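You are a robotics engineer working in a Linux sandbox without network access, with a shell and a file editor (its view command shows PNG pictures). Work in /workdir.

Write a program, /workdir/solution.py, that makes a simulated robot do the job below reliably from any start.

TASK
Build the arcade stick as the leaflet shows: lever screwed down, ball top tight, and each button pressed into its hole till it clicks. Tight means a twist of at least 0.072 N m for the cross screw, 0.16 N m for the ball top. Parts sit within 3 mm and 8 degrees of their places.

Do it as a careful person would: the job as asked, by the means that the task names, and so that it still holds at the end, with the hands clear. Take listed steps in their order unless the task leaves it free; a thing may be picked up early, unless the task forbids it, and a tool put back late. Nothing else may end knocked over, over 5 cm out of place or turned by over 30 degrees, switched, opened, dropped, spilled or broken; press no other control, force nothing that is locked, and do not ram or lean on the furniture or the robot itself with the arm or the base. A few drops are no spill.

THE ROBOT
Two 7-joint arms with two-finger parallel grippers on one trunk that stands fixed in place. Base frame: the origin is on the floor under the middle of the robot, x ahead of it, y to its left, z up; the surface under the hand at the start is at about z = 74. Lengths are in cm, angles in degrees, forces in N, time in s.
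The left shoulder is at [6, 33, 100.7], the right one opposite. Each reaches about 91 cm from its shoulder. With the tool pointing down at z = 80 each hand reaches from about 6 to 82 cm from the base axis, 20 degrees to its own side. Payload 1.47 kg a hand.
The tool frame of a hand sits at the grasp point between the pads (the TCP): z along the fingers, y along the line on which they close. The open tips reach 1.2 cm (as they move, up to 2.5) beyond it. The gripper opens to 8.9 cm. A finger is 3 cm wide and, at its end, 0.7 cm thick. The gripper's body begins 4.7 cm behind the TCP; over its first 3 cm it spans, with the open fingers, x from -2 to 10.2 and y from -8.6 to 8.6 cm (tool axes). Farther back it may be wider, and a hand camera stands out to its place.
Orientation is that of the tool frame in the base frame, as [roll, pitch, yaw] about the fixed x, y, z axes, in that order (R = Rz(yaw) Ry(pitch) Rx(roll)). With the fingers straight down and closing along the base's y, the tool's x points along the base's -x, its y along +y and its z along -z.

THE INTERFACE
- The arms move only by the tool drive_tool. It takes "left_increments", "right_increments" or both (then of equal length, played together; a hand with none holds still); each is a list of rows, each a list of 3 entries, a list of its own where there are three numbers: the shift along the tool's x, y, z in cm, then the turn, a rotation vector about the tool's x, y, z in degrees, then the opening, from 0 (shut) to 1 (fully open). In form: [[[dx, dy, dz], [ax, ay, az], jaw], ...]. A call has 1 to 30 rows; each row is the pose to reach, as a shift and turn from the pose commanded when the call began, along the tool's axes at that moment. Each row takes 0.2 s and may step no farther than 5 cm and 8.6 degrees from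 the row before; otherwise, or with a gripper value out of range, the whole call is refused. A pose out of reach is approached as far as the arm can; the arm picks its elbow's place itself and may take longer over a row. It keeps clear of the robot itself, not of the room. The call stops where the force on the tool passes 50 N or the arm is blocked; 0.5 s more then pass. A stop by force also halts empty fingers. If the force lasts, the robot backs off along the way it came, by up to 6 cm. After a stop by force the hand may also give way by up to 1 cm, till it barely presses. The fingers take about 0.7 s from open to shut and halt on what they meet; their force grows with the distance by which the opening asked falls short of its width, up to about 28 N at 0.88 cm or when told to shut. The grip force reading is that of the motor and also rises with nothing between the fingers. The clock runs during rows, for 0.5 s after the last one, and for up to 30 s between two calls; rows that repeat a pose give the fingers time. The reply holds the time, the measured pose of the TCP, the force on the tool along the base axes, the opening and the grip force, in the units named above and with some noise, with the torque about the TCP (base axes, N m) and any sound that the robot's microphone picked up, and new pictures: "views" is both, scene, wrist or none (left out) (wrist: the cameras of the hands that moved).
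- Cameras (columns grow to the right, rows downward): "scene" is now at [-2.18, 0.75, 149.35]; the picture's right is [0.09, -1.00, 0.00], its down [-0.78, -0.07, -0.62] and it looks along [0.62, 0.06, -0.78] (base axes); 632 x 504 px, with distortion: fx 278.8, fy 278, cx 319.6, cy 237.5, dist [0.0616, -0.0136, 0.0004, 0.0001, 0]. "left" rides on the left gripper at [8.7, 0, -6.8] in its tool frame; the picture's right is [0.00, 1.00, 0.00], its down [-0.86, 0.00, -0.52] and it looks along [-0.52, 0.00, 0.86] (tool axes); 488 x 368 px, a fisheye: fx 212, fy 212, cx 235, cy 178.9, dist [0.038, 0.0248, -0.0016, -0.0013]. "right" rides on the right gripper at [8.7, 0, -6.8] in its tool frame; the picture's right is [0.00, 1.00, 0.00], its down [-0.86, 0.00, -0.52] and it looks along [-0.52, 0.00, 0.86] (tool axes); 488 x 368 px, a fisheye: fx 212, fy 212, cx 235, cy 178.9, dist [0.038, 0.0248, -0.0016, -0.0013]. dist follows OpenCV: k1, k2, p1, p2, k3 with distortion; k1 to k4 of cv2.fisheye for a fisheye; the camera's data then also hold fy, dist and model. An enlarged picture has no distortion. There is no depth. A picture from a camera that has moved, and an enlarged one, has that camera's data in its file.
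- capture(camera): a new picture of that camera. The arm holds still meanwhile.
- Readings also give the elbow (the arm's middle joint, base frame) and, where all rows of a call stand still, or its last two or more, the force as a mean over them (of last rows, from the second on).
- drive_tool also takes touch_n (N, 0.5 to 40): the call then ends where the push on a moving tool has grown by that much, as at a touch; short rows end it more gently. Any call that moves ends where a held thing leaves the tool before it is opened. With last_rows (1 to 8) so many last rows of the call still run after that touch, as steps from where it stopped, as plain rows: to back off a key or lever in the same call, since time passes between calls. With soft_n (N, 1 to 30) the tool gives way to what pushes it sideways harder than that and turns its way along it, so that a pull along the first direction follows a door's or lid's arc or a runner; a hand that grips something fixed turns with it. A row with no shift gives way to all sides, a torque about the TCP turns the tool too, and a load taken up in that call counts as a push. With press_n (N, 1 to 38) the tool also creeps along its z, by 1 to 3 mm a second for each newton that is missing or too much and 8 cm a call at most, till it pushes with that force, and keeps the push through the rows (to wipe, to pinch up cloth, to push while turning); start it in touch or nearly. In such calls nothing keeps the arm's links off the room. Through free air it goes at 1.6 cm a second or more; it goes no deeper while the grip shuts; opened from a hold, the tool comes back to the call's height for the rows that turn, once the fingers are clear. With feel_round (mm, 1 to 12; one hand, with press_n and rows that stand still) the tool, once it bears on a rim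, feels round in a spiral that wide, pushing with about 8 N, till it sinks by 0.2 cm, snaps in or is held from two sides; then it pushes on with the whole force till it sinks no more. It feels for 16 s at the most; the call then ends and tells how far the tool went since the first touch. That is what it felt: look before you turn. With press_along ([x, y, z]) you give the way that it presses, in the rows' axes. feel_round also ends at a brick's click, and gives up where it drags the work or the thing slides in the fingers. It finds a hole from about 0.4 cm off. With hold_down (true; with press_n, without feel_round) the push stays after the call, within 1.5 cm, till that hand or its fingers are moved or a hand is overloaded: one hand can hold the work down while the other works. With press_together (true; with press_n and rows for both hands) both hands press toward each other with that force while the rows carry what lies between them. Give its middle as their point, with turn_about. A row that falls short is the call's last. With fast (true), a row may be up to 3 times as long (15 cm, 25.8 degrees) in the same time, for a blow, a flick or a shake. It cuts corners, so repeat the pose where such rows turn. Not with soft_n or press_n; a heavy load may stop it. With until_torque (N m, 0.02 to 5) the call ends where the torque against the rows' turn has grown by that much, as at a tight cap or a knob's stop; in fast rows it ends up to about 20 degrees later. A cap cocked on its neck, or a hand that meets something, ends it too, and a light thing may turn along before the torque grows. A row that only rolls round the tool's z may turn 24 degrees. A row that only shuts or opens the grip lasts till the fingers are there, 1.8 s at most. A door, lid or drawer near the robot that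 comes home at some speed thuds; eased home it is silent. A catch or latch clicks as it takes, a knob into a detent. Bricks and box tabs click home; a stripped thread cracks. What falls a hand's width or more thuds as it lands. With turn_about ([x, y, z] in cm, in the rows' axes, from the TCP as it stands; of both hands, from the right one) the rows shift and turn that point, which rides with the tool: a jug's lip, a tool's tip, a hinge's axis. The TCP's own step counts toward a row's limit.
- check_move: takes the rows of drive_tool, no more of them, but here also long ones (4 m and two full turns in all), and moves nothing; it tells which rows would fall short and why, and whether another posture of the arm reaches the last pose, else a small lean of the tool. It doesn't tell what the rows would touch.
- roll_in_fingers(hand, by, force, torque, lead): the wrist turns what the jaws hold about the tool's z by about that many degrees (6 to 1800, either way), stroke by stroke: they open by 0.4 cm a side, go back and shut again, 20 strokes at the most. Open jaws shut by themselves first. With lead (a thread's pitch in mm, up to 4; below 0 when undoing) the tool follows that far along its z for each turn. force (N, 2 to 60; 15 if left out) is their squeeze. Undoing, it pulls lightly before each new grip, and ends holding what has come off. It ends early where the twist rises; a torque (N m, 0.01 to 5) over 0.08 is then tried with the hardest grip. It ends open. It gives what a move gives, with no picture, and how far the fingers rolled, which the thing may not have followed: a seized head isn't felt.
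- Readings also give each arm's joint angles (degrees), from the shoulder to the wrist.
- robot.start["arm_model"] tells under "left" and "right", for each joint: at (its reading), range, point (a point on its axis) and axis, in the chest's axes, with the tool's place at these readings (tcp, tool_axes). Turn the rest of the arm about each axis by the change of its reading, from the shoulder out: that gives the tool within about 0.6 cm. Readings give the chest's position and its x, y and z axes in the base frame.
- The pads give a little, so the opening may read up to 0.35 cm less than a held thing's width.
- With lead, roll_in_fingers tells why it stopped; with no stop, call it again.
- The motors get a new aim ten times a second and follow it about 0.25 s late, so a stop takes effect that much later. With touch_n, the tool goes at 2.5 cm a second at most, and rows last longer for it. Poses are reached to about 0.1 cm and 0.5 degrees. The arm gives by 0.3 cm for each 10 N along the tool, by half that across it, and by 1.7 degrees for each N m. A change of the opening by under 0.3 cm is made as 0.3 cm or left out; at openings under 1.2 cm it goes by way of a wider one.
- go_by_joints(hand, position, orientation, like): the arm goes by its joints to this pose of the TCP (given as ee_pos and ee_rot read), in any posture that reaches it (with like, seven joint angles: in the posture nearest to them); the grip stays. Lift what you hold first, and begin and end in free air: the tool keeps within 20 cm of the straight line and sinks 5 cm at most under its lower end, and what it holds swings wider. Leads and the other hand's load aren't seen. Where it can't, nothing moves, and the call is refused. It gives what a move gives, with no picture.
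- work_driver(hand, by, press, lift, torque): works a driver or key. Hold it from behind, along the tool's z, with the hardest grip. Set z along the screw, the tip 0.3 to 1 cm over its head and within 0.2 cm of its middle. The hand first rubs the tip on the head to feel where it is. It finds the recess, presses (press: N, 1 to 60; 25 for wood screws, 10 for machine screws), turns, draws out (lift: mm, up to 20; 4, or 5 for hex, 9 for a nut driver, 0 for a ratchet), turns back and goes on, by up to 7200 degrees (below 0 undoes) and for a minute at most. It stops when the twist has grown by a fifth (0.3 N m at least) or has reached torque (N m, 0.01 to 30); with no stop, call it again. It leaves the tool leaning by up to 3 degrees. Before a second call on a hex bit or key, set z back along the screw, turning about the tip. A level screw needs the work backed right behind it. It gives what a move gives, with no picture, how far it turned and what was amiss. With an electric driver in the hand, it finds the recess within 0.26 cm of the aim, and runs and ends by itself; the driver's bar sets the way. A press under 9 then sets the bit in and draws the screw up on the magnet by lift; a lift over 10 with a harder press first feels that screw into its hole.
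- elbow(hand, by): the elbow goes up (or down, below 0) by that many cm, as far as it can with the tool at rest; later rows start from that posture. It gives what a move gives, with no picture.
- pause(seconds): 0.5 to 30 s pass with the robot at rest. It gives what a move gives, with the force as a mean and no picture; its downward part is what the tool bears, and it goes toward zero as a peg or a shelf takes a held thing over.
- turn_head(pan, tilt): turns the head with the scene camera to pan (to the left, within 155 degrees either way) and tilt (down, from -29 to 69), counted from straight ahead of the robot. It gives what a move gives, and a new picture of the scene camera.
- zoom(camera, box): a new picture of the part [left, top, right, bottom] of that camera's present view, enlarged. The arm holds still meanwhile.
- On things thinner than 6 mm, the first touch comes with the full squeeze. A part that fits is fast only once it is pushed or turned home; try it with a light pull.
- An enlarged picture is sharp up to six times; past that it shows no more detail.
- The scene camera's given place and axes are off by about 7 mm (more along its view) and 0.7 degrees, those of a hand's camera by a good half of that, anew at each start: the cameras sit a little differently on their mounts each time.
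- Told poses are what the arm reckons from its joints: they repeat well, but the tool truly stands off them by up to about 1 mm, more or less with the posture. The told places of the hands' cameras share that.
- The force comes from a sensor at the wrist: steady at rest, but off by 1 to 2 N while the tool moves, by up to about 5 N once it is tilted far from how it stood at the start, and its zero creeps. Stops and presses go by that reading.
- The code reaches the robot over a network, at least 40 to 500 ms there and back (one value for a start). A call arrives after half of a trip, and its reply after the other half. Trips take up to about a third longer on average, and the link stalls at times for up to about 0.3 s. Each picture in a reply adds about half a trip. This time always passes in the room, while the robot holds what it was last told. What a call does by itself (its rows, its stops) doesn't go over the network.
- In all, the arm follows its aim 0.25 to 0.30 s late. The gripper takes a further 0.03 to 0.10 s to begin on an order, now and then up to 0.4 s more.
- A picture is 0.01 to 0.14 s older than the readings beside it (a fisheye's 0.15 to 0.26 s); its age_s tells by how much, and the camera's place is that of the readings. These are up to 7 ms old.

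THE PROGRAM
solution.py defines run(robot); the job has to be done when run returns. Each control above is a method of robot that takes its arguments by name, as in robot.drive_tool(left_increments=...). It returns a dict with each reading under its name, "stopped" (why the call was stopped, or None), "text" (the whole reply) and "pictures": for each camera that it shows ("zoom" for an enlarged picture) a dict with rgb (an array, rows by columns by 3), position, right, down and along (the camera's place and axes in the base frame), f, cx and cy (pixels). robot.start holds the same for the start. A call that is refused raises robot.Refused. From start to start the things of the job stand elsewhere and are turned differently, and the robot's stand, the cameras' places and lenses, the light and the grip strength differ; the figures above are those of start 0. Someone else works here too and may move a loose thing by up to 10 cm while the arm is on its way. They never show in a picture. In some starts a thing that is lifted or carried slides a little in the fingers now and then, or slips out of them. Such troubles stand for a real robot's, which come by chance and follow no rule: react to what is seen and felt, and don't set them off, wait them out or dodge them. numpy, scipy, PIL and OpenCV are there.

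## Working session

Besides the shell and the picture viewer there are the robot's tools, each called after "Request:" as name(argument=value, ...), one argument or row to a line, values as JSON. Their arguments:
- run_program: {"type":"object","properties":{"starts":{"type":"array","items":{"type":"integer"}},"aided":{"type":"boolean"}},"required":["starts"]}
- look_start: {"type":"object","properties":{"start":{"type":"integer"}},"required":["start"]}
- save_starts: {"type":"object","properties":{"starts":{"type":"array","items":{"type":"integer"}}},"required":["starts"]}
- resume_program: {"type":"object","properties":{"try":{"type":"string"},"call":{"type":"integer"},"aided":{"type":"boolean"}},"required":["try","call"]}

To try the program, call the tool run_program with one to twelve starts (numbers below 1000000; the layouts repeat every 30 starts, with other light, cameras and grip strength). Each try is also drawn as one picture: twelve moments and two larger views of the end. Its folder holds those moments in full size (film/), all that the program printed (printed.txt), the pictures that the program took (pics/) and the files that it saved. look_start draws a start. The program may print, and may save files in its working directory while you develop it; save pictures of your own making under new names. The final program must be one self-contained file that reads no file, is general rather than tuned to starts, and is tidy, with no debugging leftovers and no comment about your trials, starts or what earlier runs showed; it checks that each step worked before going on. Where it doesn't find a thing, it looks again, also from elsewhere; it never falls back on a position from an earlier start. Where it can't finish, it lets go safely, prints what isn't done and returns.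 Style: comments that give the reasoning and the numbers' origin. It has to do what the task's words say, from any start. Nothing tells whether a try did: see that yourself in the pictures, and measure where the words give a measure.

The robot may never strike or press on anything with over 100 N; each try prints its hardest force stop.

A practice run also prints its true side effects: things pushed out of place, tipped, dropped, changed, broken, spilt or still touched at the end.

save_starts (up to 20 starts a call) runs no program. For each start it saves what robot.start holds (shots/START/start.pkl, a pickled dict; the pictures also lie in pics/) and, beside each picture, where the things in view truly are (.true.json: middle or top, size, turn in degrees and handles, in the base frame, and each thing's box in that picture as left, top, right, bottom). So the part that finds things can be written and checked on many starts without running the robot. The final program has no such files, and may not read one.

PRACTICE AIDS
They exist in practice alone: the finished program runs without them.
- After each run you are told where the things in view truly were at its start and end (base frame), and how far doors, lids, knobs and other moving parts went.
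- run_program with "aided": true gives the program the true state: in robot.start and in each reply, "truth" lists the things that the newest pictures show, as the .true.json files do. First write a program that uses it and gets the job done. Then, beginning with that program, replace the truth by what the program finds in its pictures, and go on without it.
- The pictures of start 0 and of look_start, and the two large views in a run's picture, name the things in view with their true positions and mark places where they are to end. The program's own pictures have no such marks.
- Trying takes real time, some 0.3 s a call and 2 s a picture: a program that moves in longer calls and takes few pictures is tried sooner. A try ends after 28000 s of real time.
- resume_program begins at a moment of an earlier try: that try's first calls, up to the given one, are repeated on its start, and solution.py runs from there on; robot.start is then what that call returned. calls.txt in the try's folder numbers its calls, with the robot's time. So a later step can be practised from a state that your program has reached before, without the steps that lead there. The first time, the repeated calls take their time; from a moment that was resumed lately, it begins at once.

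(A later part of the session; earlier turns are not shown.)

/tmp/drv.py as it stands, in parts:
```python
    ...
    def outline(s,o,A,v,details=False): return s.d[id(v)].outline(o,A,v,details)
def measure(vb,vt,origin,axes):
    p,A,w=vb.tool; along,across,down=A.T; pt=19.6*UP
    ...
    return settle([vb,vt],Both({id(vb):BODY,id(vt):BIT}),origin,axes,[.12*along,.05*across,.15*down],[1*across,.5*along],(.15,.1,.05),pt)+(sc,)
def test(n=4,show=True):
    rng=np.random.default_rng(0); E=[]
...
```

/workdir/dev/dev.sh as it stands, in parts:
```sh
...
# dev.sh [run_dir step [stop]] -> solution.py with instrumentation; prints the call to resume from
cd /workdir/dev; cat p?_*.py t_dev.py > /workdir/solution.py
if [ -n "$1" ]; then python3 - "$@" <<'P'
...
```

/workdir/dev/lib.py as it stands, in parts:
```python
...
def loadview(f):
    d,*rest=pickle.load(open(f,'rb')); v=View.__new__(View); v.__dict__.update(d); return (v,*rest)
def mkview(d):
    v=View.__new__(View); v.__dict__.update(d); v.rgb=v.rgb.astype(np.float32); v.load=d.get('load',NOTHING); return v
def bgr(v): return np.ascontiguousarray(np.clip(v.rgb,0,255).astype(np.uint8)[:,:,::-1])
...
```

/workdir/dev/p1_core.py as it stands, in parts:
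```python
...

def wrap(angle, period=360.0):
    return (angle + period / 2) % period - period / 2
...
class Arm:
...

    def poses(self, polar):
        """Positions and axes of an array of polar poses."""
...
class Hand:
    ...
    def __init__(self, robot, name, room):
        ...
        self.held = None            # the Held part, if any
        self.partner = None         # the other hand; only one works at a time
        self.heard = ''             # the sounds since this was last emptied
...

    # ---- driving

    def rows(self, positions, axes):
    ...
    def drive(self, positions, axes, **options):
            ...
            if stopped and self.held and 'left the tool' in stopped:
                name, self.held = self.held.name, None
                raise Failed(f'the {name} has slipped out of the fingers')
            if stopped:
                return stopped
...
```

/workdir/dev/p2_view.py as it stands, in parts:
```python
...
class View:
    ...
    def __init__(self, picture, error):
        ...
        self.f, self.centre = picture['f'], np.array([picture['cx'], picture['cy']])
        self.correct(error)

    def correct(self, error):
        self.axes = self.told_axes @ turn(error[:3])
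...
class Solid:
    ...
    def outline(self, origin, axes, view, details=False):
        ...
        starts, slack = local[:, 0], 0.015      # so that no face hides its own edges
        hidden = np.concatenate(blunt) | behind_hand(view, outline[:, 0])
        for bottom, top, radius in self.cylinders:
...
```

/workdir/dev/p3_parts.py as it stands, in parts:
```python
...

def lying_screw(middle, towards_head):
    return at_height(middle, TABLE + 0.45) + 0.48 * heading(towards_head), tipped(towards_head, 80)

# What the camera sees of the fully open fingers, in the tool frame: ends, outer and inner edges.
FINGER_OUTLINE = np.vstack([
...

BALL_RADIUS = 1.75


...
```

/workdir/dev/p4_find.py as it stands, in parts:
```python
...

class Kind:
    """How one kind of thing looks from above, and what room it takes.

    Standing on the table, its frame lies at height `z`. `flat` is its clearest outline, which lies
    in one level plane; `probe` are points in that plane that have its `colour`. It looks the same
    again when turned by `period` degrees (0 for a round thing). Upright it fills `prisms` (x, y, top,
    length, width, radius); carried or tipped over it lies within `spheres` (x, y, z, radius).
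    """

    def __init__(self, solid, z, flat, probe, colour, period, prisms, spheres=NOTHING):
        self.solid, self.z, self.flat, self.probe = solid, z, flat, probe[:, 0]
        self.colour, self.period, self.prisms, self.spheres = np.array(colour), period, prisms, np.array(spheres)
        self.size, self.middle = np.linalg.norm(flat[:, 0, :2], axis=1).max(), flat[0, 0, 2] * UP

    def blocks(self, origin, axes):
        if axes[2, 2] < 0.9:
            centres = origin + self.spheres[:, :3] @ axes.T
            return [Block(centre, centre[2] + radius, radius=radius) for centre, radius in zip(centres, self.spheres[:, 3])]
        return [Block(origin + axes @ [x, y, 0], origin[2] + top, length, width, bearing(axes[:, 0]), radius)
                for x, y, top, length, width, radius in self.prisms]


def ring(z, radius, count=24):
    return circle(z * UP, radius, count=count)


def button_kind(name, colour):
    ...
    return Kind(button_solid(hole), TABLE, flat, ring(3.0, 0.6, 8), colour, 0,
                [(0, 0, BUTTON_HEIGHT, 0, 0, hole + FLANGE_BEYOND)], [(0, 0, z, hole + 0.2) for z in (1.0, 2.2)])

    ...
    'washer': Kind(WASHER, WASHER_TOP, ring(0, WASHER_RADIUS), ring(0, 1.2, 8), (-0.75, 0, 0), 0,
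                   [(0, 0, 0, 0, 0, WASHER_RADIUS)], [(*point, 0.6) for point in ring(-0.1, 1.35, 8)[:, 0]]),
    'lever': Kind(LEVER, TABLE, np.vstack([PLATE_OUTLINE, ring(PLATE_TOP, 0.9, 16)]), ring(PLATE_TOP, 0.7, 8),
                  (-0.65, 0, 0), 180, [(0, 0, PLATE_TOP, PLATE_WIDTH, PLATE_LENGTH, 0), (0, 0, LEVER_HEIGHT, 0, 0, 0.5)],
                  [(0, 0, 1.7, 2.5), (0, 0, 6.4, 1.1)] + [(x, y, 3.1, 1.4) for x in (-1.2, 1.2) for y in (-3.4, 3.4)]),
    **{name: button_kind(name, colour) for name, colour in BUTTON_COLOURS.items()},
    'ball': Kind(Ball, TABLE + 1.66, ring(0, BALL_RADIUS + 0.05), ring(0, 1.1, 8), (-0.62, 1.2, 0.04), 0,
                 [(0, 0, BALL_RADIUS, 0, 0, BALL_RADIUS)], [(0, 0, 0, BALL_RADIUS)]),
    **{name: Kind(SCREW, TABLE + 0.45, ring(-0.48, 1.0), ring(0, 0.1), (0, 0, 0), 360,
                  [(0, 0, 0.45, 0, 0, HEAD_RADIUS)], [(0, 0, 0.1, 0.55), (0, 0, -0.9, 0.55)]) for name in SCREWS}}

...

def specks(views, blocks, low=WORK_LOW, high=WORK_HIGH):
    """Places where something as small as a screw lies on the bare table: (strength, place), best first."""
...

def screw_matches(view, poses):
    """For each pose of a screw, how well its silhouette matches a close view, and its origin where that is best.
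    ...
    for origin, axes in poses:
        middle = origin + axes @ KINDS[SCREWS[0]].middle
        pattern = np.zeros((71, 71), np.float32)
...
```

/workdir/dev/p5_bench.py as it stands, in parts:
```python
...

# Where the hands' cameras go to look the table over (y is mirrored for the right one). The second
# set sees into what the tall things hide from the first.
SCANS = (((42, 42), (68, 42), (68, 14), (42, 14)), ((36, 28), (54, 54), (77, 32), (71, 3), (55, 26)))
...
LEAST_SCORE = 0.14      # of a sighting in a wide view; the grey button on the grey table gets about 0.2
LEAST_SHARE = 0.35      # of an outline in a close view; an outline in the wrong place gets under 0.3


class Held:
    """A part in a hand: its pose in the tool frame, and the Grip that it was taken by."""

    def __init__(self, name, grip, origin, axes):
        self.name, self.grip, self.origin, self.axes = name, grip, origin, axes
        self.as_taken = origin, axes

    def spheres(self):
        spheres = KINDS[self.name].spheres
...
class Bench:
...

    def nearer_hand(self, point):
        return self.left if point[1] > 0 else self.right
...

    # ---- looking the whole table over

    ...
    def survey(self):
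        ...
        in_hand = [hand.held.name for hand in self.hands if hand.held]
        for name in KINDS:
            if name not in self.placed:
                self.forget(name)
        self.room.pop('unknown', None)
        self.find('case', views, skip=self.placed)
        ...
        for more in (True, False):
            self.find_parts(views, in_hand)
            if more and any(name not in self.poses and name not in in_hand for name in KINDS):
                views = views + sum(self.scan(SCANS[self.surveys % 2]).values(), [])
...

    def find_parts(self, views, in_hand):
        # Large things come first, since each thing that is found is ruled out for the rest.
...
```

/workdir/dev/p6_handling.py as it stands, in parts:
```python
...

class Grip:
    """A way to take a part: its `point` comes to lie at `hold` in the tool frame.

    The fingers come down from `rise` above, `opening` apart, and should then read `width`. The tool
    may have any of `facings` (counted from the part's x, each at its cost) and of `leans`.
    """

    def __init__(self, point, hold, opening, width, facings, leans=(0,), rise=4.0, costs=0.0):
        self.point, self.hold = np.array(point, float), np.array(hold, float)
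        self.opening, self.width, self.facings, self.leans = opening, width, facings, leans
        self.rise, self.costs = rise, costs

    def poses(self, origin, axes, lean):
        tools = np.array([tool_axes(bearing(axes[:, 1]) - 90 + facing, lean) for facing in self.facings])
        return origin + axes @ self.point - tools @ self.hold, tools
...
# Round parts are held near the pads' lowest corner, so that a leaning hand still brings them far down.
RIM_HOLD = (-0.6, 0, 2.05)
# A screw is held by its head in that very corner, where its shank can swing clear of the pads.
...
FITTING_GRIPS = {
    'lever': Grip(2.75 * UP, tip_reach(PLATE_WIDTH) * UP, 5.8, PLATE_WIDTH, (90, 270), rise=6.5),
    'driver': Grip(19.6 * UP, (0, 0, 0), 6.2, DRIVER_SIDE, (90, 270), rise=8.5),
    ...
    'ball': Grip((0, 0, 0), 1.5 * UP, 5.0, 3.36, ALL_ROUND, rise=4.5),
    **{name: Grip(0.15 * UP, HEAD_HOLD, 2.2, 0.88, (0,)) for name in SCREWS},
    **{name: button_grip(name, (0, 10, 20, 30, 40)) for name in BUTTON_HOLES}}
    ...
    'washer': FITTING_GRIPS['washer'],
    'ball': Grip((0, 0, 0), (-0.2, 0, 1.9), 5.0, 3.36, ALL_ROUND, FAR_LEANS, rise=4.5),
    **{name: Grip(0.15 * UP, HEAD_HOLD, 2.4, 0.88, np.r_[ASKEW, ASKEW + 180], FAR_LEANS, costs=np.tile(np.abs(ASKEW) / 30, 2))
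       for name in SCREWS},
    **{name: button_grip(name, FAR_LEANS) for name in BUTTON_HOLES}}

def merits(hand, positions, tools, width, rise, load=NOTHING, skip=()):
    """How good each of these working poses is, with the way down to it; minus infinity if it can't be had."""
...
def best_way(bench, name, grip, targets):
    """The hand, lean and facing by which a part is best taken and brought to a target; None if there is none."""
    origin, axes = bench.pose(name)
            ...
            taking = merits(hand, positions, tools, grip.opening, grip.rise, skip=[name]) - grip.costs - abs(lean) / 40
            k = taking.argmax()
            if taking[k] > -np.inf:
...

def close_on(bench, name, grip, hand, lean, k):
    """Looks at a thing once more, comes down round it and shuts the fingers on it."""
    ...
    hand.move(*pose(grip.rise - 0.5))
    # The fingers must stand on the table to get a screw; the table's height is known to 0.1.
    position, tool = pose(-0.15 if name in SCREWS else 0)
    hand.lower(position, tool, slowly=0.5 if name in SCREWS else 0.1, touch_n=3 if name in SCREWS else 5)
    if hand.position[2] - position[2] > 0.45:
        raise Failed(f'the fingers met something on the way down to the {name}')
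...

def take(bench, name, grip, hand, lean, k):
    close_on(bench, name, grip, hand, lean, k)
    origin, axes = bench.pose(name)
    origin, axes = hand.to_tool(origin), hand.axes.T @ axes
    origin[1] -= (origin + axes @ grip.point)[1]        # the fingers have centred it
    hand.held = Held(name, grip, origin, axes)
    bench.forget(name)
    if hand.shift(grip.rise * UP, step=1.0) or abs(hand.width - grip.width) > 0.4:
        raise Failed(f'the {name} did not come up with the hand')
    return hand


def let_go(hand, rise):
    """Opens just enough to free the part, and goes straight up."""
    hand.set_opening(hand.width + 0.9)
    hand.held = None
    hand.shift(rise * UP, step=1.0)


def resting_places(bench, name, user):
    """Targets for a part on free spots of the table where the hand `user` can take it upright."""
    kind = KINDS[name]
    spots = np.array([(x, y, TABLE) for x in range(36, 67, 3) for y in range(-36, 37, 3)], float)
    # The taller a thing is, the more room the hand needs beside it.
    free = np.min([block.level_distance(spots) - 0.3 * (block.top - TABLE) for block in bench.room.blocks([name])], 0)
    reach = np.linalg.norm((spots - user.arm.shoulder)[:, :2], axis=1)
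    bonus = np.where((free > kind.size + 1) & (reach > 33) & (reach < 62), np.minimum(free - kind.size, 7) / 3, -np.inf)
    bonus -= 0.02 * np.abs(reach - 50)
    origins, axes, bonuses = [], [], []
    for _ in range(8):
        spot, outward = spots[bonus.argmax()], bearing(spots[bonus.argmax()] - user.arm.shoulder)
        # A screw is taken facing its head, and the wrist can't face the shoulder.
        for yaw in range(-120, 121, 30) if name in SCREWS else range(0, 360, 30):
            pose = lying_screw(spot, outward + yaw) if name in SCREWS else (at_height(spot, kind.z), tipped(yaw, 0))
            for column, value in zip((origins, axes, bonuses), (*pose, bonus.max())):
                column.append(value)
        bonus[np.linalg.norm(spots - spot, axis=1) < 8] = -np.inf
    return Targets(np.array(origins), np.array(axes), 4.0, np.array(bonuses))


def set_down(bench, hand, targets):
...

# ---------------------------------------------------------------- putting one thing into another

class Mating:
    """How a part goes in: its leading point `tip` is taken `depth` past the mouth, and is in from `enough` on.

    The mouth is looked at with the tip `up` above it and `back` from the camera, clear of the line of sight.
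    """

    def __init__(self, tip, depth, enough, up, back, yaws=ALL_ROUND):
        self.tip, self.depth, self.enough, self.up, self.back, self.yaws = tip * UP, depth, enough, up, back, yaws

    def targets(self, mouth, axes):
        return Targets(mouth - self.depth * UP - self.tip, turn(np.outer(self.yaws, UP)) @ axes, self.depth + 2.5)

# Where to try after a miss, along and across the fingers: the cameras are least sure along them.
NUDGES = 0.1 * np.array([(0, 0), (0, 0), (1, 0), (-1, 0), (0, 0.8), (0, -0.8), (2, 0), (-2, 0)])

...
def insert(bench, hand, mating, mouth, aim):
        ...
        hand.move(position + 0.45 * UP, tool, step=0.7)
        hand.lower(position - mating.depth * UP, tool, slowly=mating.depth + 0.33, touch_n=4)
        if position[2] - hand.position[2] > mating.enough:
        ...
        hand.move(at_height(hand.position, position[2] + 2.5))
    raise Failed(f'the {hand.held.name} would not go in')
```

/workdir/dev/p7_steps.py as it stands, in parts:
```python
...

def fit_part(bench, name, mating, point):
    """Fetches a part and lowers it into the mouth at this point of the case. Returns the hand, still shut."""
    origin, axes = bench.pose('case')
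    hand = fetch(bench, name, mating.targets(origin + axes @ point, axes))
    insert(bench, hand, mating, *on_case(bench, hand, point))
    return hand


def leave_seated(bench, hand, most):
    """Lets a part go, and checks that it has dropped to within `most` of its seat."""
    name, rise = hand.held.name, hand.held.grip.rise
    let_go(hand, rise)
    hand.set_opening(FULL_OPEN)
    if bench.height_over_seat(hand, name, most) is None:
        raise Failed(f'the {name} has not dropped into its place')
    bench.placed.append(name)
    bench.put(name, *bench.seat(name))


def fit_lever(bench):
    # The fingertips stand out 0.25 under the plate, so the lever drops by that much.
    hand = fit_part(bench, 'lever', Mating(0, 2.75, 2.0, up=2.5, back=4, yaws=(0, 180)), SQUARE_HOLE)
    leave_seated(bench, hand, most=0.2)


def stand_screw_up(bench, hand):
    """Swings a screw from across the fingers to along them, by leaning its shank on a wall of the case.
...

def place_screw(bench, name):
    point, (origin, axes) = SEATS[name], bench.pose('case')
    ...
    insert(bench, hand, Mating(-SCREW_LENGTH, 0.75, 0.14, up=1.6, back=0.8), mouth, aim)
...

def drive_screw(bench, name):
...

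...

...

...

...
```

```bash
cd /workdir/dev; cat > /tmp/drv2.py <<'E'
def measure(vb,vt,origin,axes):
    p,A,w=vb.tool; along,across,down=A.T; pt=19.6*UP
    vb.load=vt.load=NOTHING
    star = np.array([(0.4 + 0.15 * (a % 90 > 0)) * heading(a) + DRIVER_LENGTH * UP for a in range(0, 360, 45)])
    places = origin + np.array([y * across + z * down for y in (-0.08, 0, 0.08) for z in np.arange(-1.5, 2.5, 0.03)])
    light = vb.colours(vb.project(places[:, None] + star @ axes.T))[..., 0]
    c=(light[:, ::2].min(1) - light[:, 1::2].max(1)); origin = places[c.argmax()]
    poses=[(origin+(axes-t)@pt,t) for t in turn(np.outer(np.arange(-4,4.01,.1),across))@axes]
    sc,origin,axes=search(vt,driver_solid(DRIVER_CHIN,DRIVER_BIT),poses,.24,.03,np.array([across,UP]))
    return settle([vb,vt],driver_solid(DRIVER_CROSS,DRIVER_SIDES,DRIVER_CHIN,DRIVER_BIT),origin,axes,[.12*along,.05*across,.15*down],[1*across,.5*along],(.15,.1,.05),pt)+(c.max(),)
E
./r.sh <<'E'
s=open('/tmp/drv.py').read(); exec(s[s.index('def test'):s.rindex('def measure')]); exec(open('/tmp/drv2.py').read())
print(test(6))
E
cat > /tmp/hole.py <<'E'
def hole_of_ball(views, centre):
    axes = np.array([tipped(yaw, tilt) for tilt in range(30, 181, 3) for yaw in np.arange(0, 360, 3 / max(math.sin(math.radians(tilt)), 0.02))])
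    rings = np.array([ring(-1.6, radius, 8)[:, 0] for radius in (0.17, 0.55)])
    points = centre + np.einsum('nab,rkb->nrka', axes, rings)
    darkness, weights = [], []
    for view in views:
        light = np.log(view.colours(view.project(points))[..., 0] + 10)
        weights.append(np.maximum(unit(view.eye - points[:, 0, 0]) @ np.eye(3) * -axes[:, :, 2], -9).sum(1).clip(0.2, 0.7) - 0.2)
        darkness.append(np.percentile(light[:, 1], 25, axis=1) - light[:, 0].mean(1))
    score = (np.array(darkness) * weights).sum(0) / (np.sum(weights, 0) + 0.05)
    return score.max(), axes[score.argmax()]
E
./r.sh <<'E'
exec(open('/tmp/hole.py').read())
for s in (70,81):
    D,poses=pickle.load(open(f'/workdir/runs/028_start{s}/data.pkl','rb'))
    B=[x for x in D if x[0]=='ball']; T=B[0][2]['ball top']; print(T)
    V=[mkview(x[1]) for x in B]; c=np.array(T['centre'])
    for vs in [[v] for v in V]+[V]:
        o,_,q=settle(vs,Ball,c,np.eye(3),np.diag([.2,.2,.05]),[],(.3,.15,.06))
        sc,A=hole_of_ball(vs,o); print(s,len(vs),round(q,2),round(sc,2),'tilt',round(np.degrees(np.arccos(A[2,2]))),'yaw',round(bearing(A[:,2])),'elev',round(np.degrees(np.arcsin(unit(vs[0].eye-o)[2]))))
for f in glob.glob('/workdir/runs/027*/v*sight_ball.pkl'):
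    v,o,A,o0,T=loadview(f); v.rgb=v.rgb.astype(np.float32); print(round(hole_of_ball([v],o)[0],2),end=' ')
E
```

```text
70 [ 0.159  0.003 19.695  0.967 40.114] [0.    0.    0.002] true [ 0.182  0.013 19.65 ] top [-0.077 -0.006 -2.303]
70 [ 0.156  0.005 19.683  0.993 34.863] [0.001 0.    0.003] true [ 0.167  0.043 19.71 ] top [-0.079  0.022 -2.316]
70 [ 0.212 -0.011 19.67   0.983 52.679] [0.    0.    0.001] true [ 0.117  0.047 19.69 ] top [-0.012  0.017 -2.328]
70 [ 0.147  0.053 19.693  0.994 44.06 ] [0.    0.    0.002] true [ 0.118  0.089 19.66 ] top [-0.071  0.048 -2.307]
70 [ 0.178 -0.016 19.648  0.994 51.628] [0.    0.    0.001] true [ 0.125  0.052 19.681] top [-0.036  0.014 -2.351]
75 [ 0.211  0.006 19.744  0.978 32.88 ] [0.001 0.    0.003] true [ 0.146 -0.068 19.69 ] top [-0.051  0.005 -2.254]
75 [ 0.233  0.04  19.666  0.997 38.429] [0.    0.    0.001] true [ 0.105  0.018 19.65 ] top [-0.024  0.019 -2.333]
75 [ 0.256  0.028 19.659  1.    49.033] [0.    0.    0.001] true [ 0.047  0.013 19.63 ] top [ 0.011  0.024 -2.339]
81 [ 0.201 -0.053 19.65   0.983 42.035] [0.    0.    0.002] true 19.69 top [-0.063 -0.041 -2.348]
81 [ 0.178 -0.022 19.621  0.956 37.028] [0.    0.    0.001] true 19.72 top [-0.036  0.019 -2.378]
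81 [ 0.179 -0.055 19.648  0.978 38.706] [0.001 0.    0.004] true 19.69 top [-0.052  0.002 -2.352]
81 [ 0.157 -0.031 19.653  0.989 42.902] [0.    0.    0.001] true 19.65 top [-0.064 -0.001 -2.346]
81 [ 0.156 -0.02  19.64   0.994 56.194] [0.    0.    0.001] true 19.75 top [-0.053  0.005 -2.359]
(array([ 0.068, -0.015,  0.985]), array([0.071, 0.05 , 0.013]))
{'name': 'ball top', 'centre': [74.5, 34.7, 75.6], 'size': [3.5, 3.4, 3.4], 'yaw': 37.0, 'tilt': 157, 'foot_top_z': [73.2, 78.1]}
70 1 0.96 1.15 tilt 159 yaw 109 elev 77
70 1 0.96 0.8 tilt 159 yaw 100 elev 56
70 1 0.83 0.62 tilt 156 yaw 96 elev 55
70 1 0.96 0.84 tilt 162 yaw 107 elev 55
70 1 1.0 1.1 tilt 156 yaw 103 elev 56
70 1 0.83 1.04 tilt 159 yaw 92 elev 55
70 1 0.92 1.11 tilt 159 yaw 109 elev 56
70 7 0.76 1.04 tilt 159 yaw 100 elev 77
{'name': 'ball top', 'centre': [65.5, 34.7, 75.6], 'size': [3.5, 3.4, 3.4], 'yaw': 81.0, 'tilt': 118, 'foot_top_z': [72.9, 78.2]}
81 1 0.92 0.0 tilt 30 yaw 0 elev 56
81 1 0.85 0.42 tilt 120 yaw 107 elev 56
81 2 0.77 0.41 tilt 120 yaw 107 elev 56
0.05 0.05 0.04 0.08 0.05 0.01 0.07 0.08 
```

```bash
cd /workdir/dev; cp -r /workdir/dev /tmp/dev_bak_028; python3 - <<'E'
from ed import *
# ---- p1
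sub('p1_core.py','''def wrap(angle''','''def tilt_of(axes):
    return math.degrees(math.acos(np.clip(axes[2, 2], -1, 1)))


def wrap(angle''')
sub('p1_core.py','''        self.partner = None ''','''        self.left_at = {}           # where each part was when this hand ceased to hold it
        self.partner = None ''')
sub('p1_core.py','''                name, self.held = self.held.name, None
                raise Failed(f'the {name} has slipped out of the fingers')
''','''                raise Failed(f'the {self.part_with()} has slipped out of the fingers')
''')
sub('p1_core.py','''    # ---- driving
''','''    def part_with(self):
        """Notes that the held part is gone, and returns its name."""
        held, self.held = self.held, None
        self.left_at[held.name] = held.pose(self)[0]
        return held.name

    # ---- driving
''')
# ---- p2
sub('p2_view.py','''        self.correct(error)

    def correct''','''        self.floor = 0.0        # what lies under this height is inside something, and can't be seen
        self.correct(error)

    def correct''')
sub('p2_view.py',"hidden = np.concatenate(blunt) | behind_hand(view, outline[:, 0])","hidden = np.concatenate(blunt) | behind_hand(view, outline[:, 0]) | (outline[:, 0, 2] < view.floor)")
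# ---- p3
between('p3_parts.py',"def lying_screw","# What the camera sees","")
sub('p3_parts.py','''BALL_RADIUS = 1.75
''','''# The ball's frame lies in its middle; its hole is in a flat, 1.6 down its z.
BALL_RADIUS, BALL_FLAT = 1.75, 1.6
''')
# ---- p4
between('p4_find.py',"class Kind:","    def blocks",'''class Kind:
    """How one kind of thing looks from above, and what room it takes.

    As it is first found, its frame lies at height `z`. `flat` is its clearest outline, which lies
    in one level plane; `probe` are points in that plane that have its `colour`. It looks the same
    again when turned by `period` degrees (0 for a round thing). Upright it fills `prisms` (x, y, top,
    length, width, radius); carried or tipped over it lies within `spheres` (x, y, z, radius). A loose
    part can lie in each of `rests`, given as {tilt: height of its frame}; the first is how it is needed.
    """

    def __init__(self, solid, z, flat, probe, colour, period, prisms, spheres=NOTHING, rests=()):
        self.solid, self.z, self.flat, self.probe = solid, z, flat, probe[:, 0]
        self.colour, self.period, self.prisms, self.spheres = np.array(colour), period, prisms, np.array(spheres)
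        self.size, self.rests = np.linalg.norm(flat[:, 0, :2], axis=1).max(), dict(rests)
        self.middle = flat[0, 0, 2] * UP
        self.centre = self.spheres[:, :3].mean(0) if len(spheres) else self.middle

    def nearest_rest(self, axes):
        return min(self.rests, key=lambda tilt: abs(tilt - tilt_of(axes)), default=0)

    def resting(self, floor, yaw, tilt):
        """Its pose when it lies on the point `floor`."""
        axes = tipped(yaw, tilt)
        return floor + self.rests[tilt] * UP - axes @ self.centre * [1, 1, 0], axes

''')
sub('p4_find.py',"[(0, 0, z, hole + 0.2) for z in (1.0, 2.2)])","[(0, 0, z, hole + 0.2) for z in (1.0, 2.2)],\n                {0: 0, 85: hole - 0.05, 180: BUTTON_HEIGHT})")
sub('p4_find.py',"for point in ring(-0.1, 1.35, 8)[:, 0]]),","for point in ring(-0.1, 1.35, 8)[:, 0]], {0: 0.2}),")
sub('p4_find.py',"for x in (-1.2, 1.2) for y in (-3.4, 3.4)]),","for x in (-1.2, 1.2) for y in (-3.4, 3.4)],\n                  {0: 0}),")
sub('p4_find.py',"[(0, 0, 0, BALL_RADIUS)]),","[(0, 0, 0, BALL_RADIUS)], dict.fromkeys(range(0, 181, 5), 1.66)),")
sub('p4_find.py',"[(0, 0, 0.1, 0.55), (0, 0, -0.9, 0.55)]) for name in SCREWS}}","[(0, 0, 0.1, 0.55), (0, 0, -0.9, 0.55)], {80: 0.45, 180: 0.42})\n       for name in SCREWS}}")
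between('p4_find.py',"def specks","def screw_matches",'''def specks(views, kind, blocks, floor):
    """Places where a thing of this kind, however it lies, may stand out from a bare level surface; best first."""
    found, size = [], 1.0 if kind.solid is SCREW else 2.5
    for view in views:
        points = level_grid(view, floor + 0.35 * size, 0.1 * size, WORK_LOW, WORK_HIGH)
        if min(points.shape[:2]) < 30:
            continue
        pixels = view.project(points)
        tint = view.colours(pixels, tints(view))
        free = view.colours(pixels, uncovered(view, blocks, 0.45)) * view.shows(pixels, 6)
        # A median over three times the size keeps shadows and edges, and wipes the thing out.
        plain = (cv2.medianBlur(np.clip(128 + 100 * tint, 0, 255).astype(np.uint8), 31).astype(np.float32) - 128) / 100
        odd = np.abs(tint - plain)[..., 0] if kind.solid is SCREW else np.linalg.norm(tint - plain, axis=2)
        alike = 1 if kind.solid is SCREW else likeness(tint, kind.colour)      # a screw only mirrors other things
        strength = cv2.GaussianBlur(odd * alike * free, (0, 0), 3.5)
        bare = (odd * alike < 0.1) & ((np.abs(tint) < [0.5, 0.08, 0.08]).all(2) | (floor > TABLE))
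        round_about = np.round(circle(np.zeros(3), 16, count=16)[:, 0, :2]).astype(int)
        for peak in np.argwhere((strength == ndimage.maximum_filter(strength, 15)) & (strength > 0.03)):
            rows, columns = np.clip(peak + round_about, 0, np.array(free.shape) - 1).T
            line = strength[rows, columns].reshape(2, -1).min(0).max()     # an edge goes on to both sides
            merit, place = (strength[tuple(peak)] - line) * bare[rows, columns].mean() ** (2 / size), points[tuple(peak)]
            if merit > 0.06 / size and not behind_hand(view, place + ring(0, size, 8)[:, 0]).any():
                found.append((merit, place))
    return [place for _, place in sorted(found, key=lambda item: -item[0])]


''')
sub('p4_find.py',"middle = origin + axes @ KINDS[SCREWS[0]].middle","middle = origin + axes @ KINDS[SCREWS[0]].centre")
open('p4_find.py','a').write('''

def ball_axes(looks):
    """How the ball lies, from views of it with its middle in each. If no hole shows, that must be underneath."""
    axes = np.array([tipped(yaw, tilt) for tilt in range(30, 180, 3)
                     for yaw in np.arange(0, 360, 3 / math.sin(math.radians(tilt)))])
    inside, around = (np.einsum('nab,kb->nka', axes, ring(-BALL_FLAT, radius, 8)[:, 0]) for radius in (0.17, 0.55))
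    darkness, weights = [], []
    for view, middle in looks:
        dark, light = (np.log(view.colours(view.project(middle + points))[..., 0] + 10) for points in (inside, around))
        darkness.append(np.percentile(light, 25, axis=1) - dark.mean(1))
        # A view counts by how squarely it would face the hole.
        weights.append(np.clip((unit(middle + inside[:, 0] - view.eye) * axes[:, :, 2]).sum(1) - 0.2, 0, 0.5))
    score = (np.array(darkness) * weights).sum(0) / (np.sum(weights, 0) + 0.05)
    return axes[score.argmax()] if score.max() > 0.22 else np.eye(3)      # the hole gives 0.4 or more, gloss under 0.1
''')

# ---- p5
sub('p5_bench.py','''
# Where the hands' cameras go''','''# How far above that it may be seen once it has dropped in. Loose screws stand 0.5 high.
PLAY = {'lever': 0.25, 'washer': 0.3, 'ball': 0.3, **dict.fromkeys(SCREWS, 0.9), **dict.fromkeys(BUTTON_HOLES, 0.5)}

# Where the hands' cameras go''')
between('p5_bench.py',"class Held:","    def spheres",'''class Held:
    """A part in a hand: its pose in the tool frame, the Grip that it was taken by, and the tilt at which it lay."""

    def __init__(self, name, grip, origin, axes, tilt):
        self.name, self.grip, self.origin, self.axes, self.tilt = name, grip, origin, axes, tilt
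        self.as_taken = origin, axes

''')
between('p5_bench.py',"    def nearer_hand","    # ---- looking the whole table over",'''    def floor(self, place):
        """The point on which a thing would lie at this place: on the table, the case, the rack or the lever's plate."""
        under = [self.room[name][0] for name in ('case', 'rack', 'block', 'lever') if name in self.room]
        return at_height(place, max([TABLE] + [block.top for block in under if block.level_distance(place) < 0]))

    def nearer_hand(self, point):
        return self.left if point[1] > 0 else self.right

    # ---- close looks

    def in_sight(self, eyes, name):
        """Which of these camera places have a free line of sight to a thing."""
        point = self.middle(name) + 0.5 * UP
        line = point + np.linspace(0.05, 1, 24)[:, None, None] * (eyes - point)
        return self.room.distance(line, skip=[name]).min(0) > 0.3

    def peer(self, hand, name, away_from=None, heights=(7, 11, 16, 22), leans=(25, 10, 40, 55),
             facings=(0, -40, 40, -80, 80, -120, 120)):
        """Takes a hand's camera to a close, free view of a thing, if asked a different one than before."""
        point = self.middle(name)
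        outward = bearing(point - hand.arm.shoulder)
        options = [(height, tool_axes(outward + facing, lean)) for height in heights for lean in leans for facing in facings]
        tools = np.array([tool for _, tool in options])
        positions = point + np.outer([height for height, _ in options], UP) - 2 * tools[:, :, 2]
        eyes, hand.opening = hand.camera.eyes(positions, tools), hand.opening if hand.held else FULL_OPEN
        good = (hand.rate(positions, tools, hand.opening) > 2) & self.in_sight(eyes, name)
        if away_from is not None:
            good &= np.linalg.norm((eyes - away_from)[:, :2], axis=1) > 6
        return any(hand.travel(positions[k], tools[k]) for k in np.flatnonzero(good)[:4])

    def sight(self, hand, name, span=1.0, focus=None):
        """Measures a thing, or its part round `focus`, from where the hand is. It may lie up to `span` off."""
        kind, (origin, axes) = KINDS[name], self.pose(name)
        solid = case_solid(self.placed) if name == 'case' else kind.solid
        view = hand.camera.look(self.middle(name) if focus is None else focus, min(kind.size, 8) + span + 0.6)
        view.floor = self.floor(origin)[2] - 0.1 if name in BUTTON_HOLES else 0
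        turnable = kind.period or name in BUTTON_HOLES and kind.nearest_rest(axes) == 85
        turns = np.arange(-4 - 2 * span, 5 + 2 * span) * 2 if turnable else (0,)
        grain = float(np.clip(kind.size / 25, 0.04, 0.12))
        _, origin, axes = search(view, solid, [(origin, turn(a * UP) @ axes) for a in turns], span, grain)
        origin, axes, share = settle([view], solid, origin, axes, np.diag([0.15, 0.15, 0.05]),
                                     [2 * UP] if turnable else [], (2.5 * grain, 1.2 * grain, 0.6 * grain))
        if share < least_share(name):
            self.missed.append((name, self.middle(name)))
            raise Failed(f'the {name} is not where it was')
        self.put(name, origin, axes)
        return view

    def circle_ball(self):
        """Looks for the ball's hole from low down, on three sides. False if it can't be told how the ball lies."""
        hand, looks = self.nearer_hand(self.middle('ball')), []
        for side in (-120, 0, 120):
            if self.peer(hand, 'ball', heights=(4, 7), leans=(-35, -20, 0), facings=side + np.array([0, -20, 20])):
                looks.append((self.sight(hand, 'ball', span=2), self.middle('ball')))
        if looks:
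            self.put('ball', self.middle('ball'), ball_axes(looks))
        return len(looks) == 3 or tilt_of(self.pose('ball')[1]) > 0

    def sight_held(self, hand):
        """Measures how a part sits in the fingers; it may have slid down, or turned between the pads."""
        held, kind = hand.held, KINDS[hand.held.name]
        origin, axes = held.pose(hand)
        along, across, down = hand.axes.T

        def look(point, radius):
            view = hand.camera.look(origin + axes @ point, radius)
            view.load = NOTHING
            return view

        def swung(tilts):
            return [(origin + (axes - turned) @ held.grip.point, turned) for turned in turn(np.outer(tilts, across)) @ axes]

        if held.name == 'driver':
            # The cross on its top tells how far it has slid, and then the bit how it leans.
            views, grain = [look(17.5 * UP, 8), look(UP, 2.4)], 0.05
            origin = driver_by_cross(views[0], origin, axes, across)
            _, origin, axes = search(views[1], driver_solid(DRIVER_CHIN, DRIVER_BIT), swung(np.arange(-4, 4.01, 0.1)),
                                     0.24, 0.03, np.array([across, UP]))
            solid, turns = driver_solid(DRIVER_CROSS, DRIVER_SIDES, DRIVER_CHIN, DRIVER_BIT), [across, 0.5 * along]
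        else:
            views, grain = [look(kind.centre, kind.size + 0.7)], float(np.clip(kind.size / 40, 0.025, 0.08))
            solid, turns = kind.solid, [] if held.name == 'ball' else [3 * across, 0.7 * along]
            _, origin, axes = search(views[0], solid, swung(range(-21, 22, 3) if turns else [0]), 16 * grain, grain,
                                     np.array([across / 8, UP]))
        origin, axes, share = settle(views, solid, origin, axes, [0.12 * along, 0.05 * across, 0.08 * down], turns,
                                     (2.5 * grain, 1.5 * grain, grain), held.grip.point)
        if share < LEAST_SHARE:
            raise Failed(f'the {held.name} does not sit in the fingers as it should')
        held.origin, held.axes = hand.to_tool(origin), hand.axes.T @ axes

    def seen_seated(self, hand, name):
        """Whether a part is seen in its seat, from where the hand is."""
        kind, (seat, axes), play = KINDS[name], self.seat(name), PLAY[name]
        view = hand.camera.look(seat + kind.middle + play / 2 * UP, kind.size + play / 2 + 0.6)
        view.floor = seat[2] if name in SCREWS else CASE_TOP - 0.1
        grain = float(np.clip(kind.size / 40, 0.025, 0.08))
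        _, origin, _ = search(view, kind.solid, [(seat + play / 2 * UP, axes)], play / 2 + 0.15, grain,
                              np.array([hand.axes[:, 1] / 5, UP]))
        origin, _, share = settle([view], kind.solid, origin, axes, np.diag([0.05, 0.05, 0.15]), [], (2 * grain, grain))
        return share > least_share(name) and level_gap(origin, seat) < 0.3 and origin[2] - seat[2] < play

    def confirm(self, hand, name, looked_at=True):
        """Checks that a part sits in its seat, if need be from a second side. If so it now belongs to the case."""
        self.put(name, *self.seat(name))
        seated = looked_at and self.seen_seated(hand, name)
        if not seated and self.peer(hand, name, hand.camera.eyes(hand.position, hand.axes), leans=(0, 10, 25, 40)):
            with contextlib.suppress(Failed):       # the last hole to be filled leaves little to see of the case
                self.sight(hand, 'case', focus=self.seat('lever')[0] + 8 * self.pose('case')[1][:, 0] + 3 * UP)
            seated = self.seen_seated(hand, name)
        if seated:
            self.placed.append(name)
        else:
            self.forget(name)
        return seated

    def likely_poses(self, name, place):
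        """The ways in which a part may lie at a place. A button may also stand, or be cocked, in a hole there."""
        kind, floor = KINDS[name], self.floor(place)
        poses = [kind.resting(floor, yaw, tilt) for tilt in ((0,) if name == 'ball' else kind.rests)
                 for yaw in (range(0, 360, 6) if tilt % 180 or name == 'lever' else (0,))]
        if name == 'washer':
            poses.append((at_height(place, WASHER_TOP), np.eye(3)))
        for other in BUTTON_HOLES if name in BUTTON_HOLES else ():
            mouth = at_height(self.seat(other)[0], CASE_TOP)
            if other not in self.placed and level_gap(mouth, place) < 2.5:
                poses += [(mouth - depth * axes[:, 2], axes) for depth in (0.4, 1.0, 1.7, 2.3)
                          for axes in [np.eye(3)] + [tipped(yaw, 12) for yaw in range(0, 360, 45)]]
        return poses

    def inspect(self, name, place, span=1.2):
        """Looks from two sides for a part within `span` of a place, however it may lie. Returns whether it is there."""
        self.forget(name)
        kind, hand, poses, views = KINDS[name], self.nearer_hand(place), self.likely_poses(name, place), []
        floor = self.floor(place)[2]
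        self.put(name, *poses[0])
        while len(views) < 2 and self.peer(hand, name, views[0].eye if views else None):
            views.append(hand.camera.look(poses[0][0] + poses[0][1] @ kind.centre, kind.size + span))
            views[-1].floor = floor - 0.1
        self.forget(name)
        if not views:
            return False

        def merit(matches):     # at a wrong height, the views disagree about the place
            return np.mean([score for score, _, _ in matches]) - 0.15 * min(level_gap(matches[0][1], matches[-1][1]), 1)

        best = max(zip(*(screw_matches(view, poses) if name in SCREWS else trials(view, kind.solid, poses, span, 0.08)
                         for view in views)), key=merit)
        score, origin, axes = max(best, key=lambda match: match[0])
        if name in SCREWS:
            origin, axes, _ = settle(views, SCREW, origin, axes, np.diag([0.08, 0.08, 0.04]), [3 * UP], (0.1, 0.06, 0.03))
            there = score > 0.76        # a screw matches by 0.9, the edges of other things by 0.7 at most
        else:
            cocked = name in BUTTON_HOLES and origin[2] < floor - 0.2
            turns = 5 * LEVEL if cocked else [3 * UP] if kind.period or kind.nearest_rest(axes) == 85 else []
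            origin, axes, share = settle(views, kind.solid, origin, axes, np.diag([0.2, 0.2, 0.3 if cocked else 0.05]),
                                         turns, (0.3, 0.15, 0.08), kind.middle)
            there = share > least_share(name)
        # It must not be a neighbour that was taken for it.
        if there and self.room.distance(origin + axes @ kind.middle + 0.1 * UP, skip=['case', 'rack', 'lever']) > 0.1:
            self.put(name, origin, axes)
        return name in self.poses

''')
sub('p5_bench.py','''LEAST_SHARE = 0.35      # of an outline in a close view; an outline in the wrong place gets under 0.3
''','''LEAST_SHARE = 0.35      # of an outline in a close view; an outline in the wrong place gets under 0.3


def least_share(name):
    """The buttons and the ball have clear outlines, but are so alike that each half fits the others."""
    return 0.55 if name in BUTTON_HOLES or name == 'ball' else LEAST_SHARE
''')
sub('p5_bench.py','''        for name in KINDS:
            if name not in self.placed:
                self.forget(name)
''','''        # The red button and the ball are alike in colour and size, and what is lost may have fallen over.
        doubtful = ['red', 'ball'] + [name for name in KINDS if self.surveys and name not in self.poses]
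        doubtful += [name for name, _ in self.missed]
        for name in KINDS:
            if name not in self.placed:
                self.forget(name)
''')
sub('p5_bench.py',"            self.find_parts(views, in_hand)\n","            self.find_parts(views, in_hand, doubtful)\n")
between('p5_bench.py',"    def find_parts",None,'''    def find_parts(self, views, in_hand, doubtful):
        missing = [name for name in KINDS if name not in (*self.poses, *in_hand)]
        # Large things come first, since each thing that is found is ruled out for the rest.
        for name in missing:
            if name not in SCREWS:
                self.find(name, views, skip=['rack'] if name == 'washer' else [])
        if 'rack' in self.poses and 'washer' in self.poses and 'washer' not in self.placed:
            origin, axes = self.poses['rack']
            if (self.middle('washer') - origin) @ axes[:, 0] > 0:
                self.put('rack', origin, turn(180 * UP) @ axes)
        if 'ball' in missing:
            self.forget('ball')     # it may have taken the red button's place
        for name in missing:
            if KINDS[name].rests and (name in doubtful or name not in self.poses):
                self.hunt(name, views)

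    def hunt(self, name, views):
        """Looks closely at the places where a part may be, the likeliest first, till it is found."""
        self.forget(name)
        kind, seat = KINDS[name], self.seat(name)[0]
        left_at = [hand.left_at[name] for hand in self.hands if name in hand.left_at]
        if name != 'ball' and any(level_gap(place, seat) < 2.5 for place in left_at):
            if self.confirm(self.nearer_hand(seat), name, looked_at=False):
                return
        others = self.room.blocks(['rack'] if name == 'washer' else [])
        upright = [] if name in SCREWS else [origin for score, origin, _ in sightings(views, kind, others) if score > LEAST_SCORE]
        on_case = [place for place in specks(views, kind, self.room.blocks(['case']), CASE_TOP)
                   if self.floor(place)[2] > TABLE] if left_at else []
        tried = []
        for places, most, span in ((upright, 2, 1.2), (specks(views, kind, others, TABLE), 5, 1.2), (left_at, 2, 3.0), (on_case, 4, 1.5)):
            last = len(tried) + most
            for place in places:
                if len(tried) < last and (places is left_at or all(level_gap(place, other) > 1.3 for other in tried)):
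                    tried.append(place)
                    if self.inspect(name, place, span):
                        return
''')
sub('p4_find.py','''def ball_axes(looks):''','''def driver_by_cross(view, origin, axes, across):
    """The origin of a held driver that may have slid: where the arms of its cross are lighter than the gaps."""
    star = np.array([(0.55 if angle % 90 else 0.4) * heading(angle) + DRIVER_LENGTH * UP for angle in range(0, 360, 45)])
    places = origin + np.array([aside * across + up * UP for aside in (-0.08, 0, 0.08) for up in np.arange(-2.5, 1.5, 0.03)])
    red = view.colours(view.project(places[:, None] + star @ axes.T))[..., 0]
    return places[(red[:, ::2].min(1) - red[:, 1::2].max(1)).argmax()]


def ball_axes(looks):''')

# ---- p6
between('p6_handling.py',"class Grip:","    def poses",'''class Grip:
    """A way to take a part: its `point` comes to lie at `hold` in the tool frame.

    The fingers come down from `rise` above, `opening` apart, and should then read `width`. The tool
    may have any of `facings` (counted from the part's x, each at its cost) and of `leans`. For a `low`
    part the fingertips have to stand on what it lies on.
    """

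    def __init__(self, point, hold, opening, width, facings, leans=(0,), rise=4.0, costs=0.0, low=False):
        self.point, self.hold = np.array(point, float), np.array(hold, float)
        self.opening, self.width, self.facings, self.leans = opening, width, facings, leans
        self.rise, self.costs, self.low = rise, costs, low

''')
sub('p6_handling.py',"RIM_HOLD = (-0.6, 0, 2.05)","RIM_HOLD = (-0.6, 0, 1.7)")
sub('p6_handling.py',"Grip(2.75 * UP, tip_reach(PLATE_WIDTH) * UP","Grip(2.35 * UP, tip_reach(PLATE_WIDTH) * UP")
sub('p6_handling.py',"HEAD_HOLD, 2.2, 0.88, (0,))","HEAD_HOLD, 2.2, 0.88, (0,), low=True)")
sub('p6_handling.py',"costs=np.tile(np.abs(ASKEW) / 30, 2))\n       for name in SCREWS},","\n                  costs=np.tile(np.abs(ASKEW) / 30, 2), low=True) for name in SCREWS},")
sub('p6_handling.py',"FAR_LEANS, \n","FAR_LEANS,\n")
sub('p6_handling.py','''def merits(hand, positions''','''def turning_grip(name, tilt):
    """A grip across the plane in which a part is tilted, so that leaning the hand turns the part up."""
    if name == 'ball':
        point, width = 0, FITTING_GRIPS[name].width
    elif name in SCREWS:
        point, width = -1.2, 0.47       # by the shank
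    elif tilt == 180:
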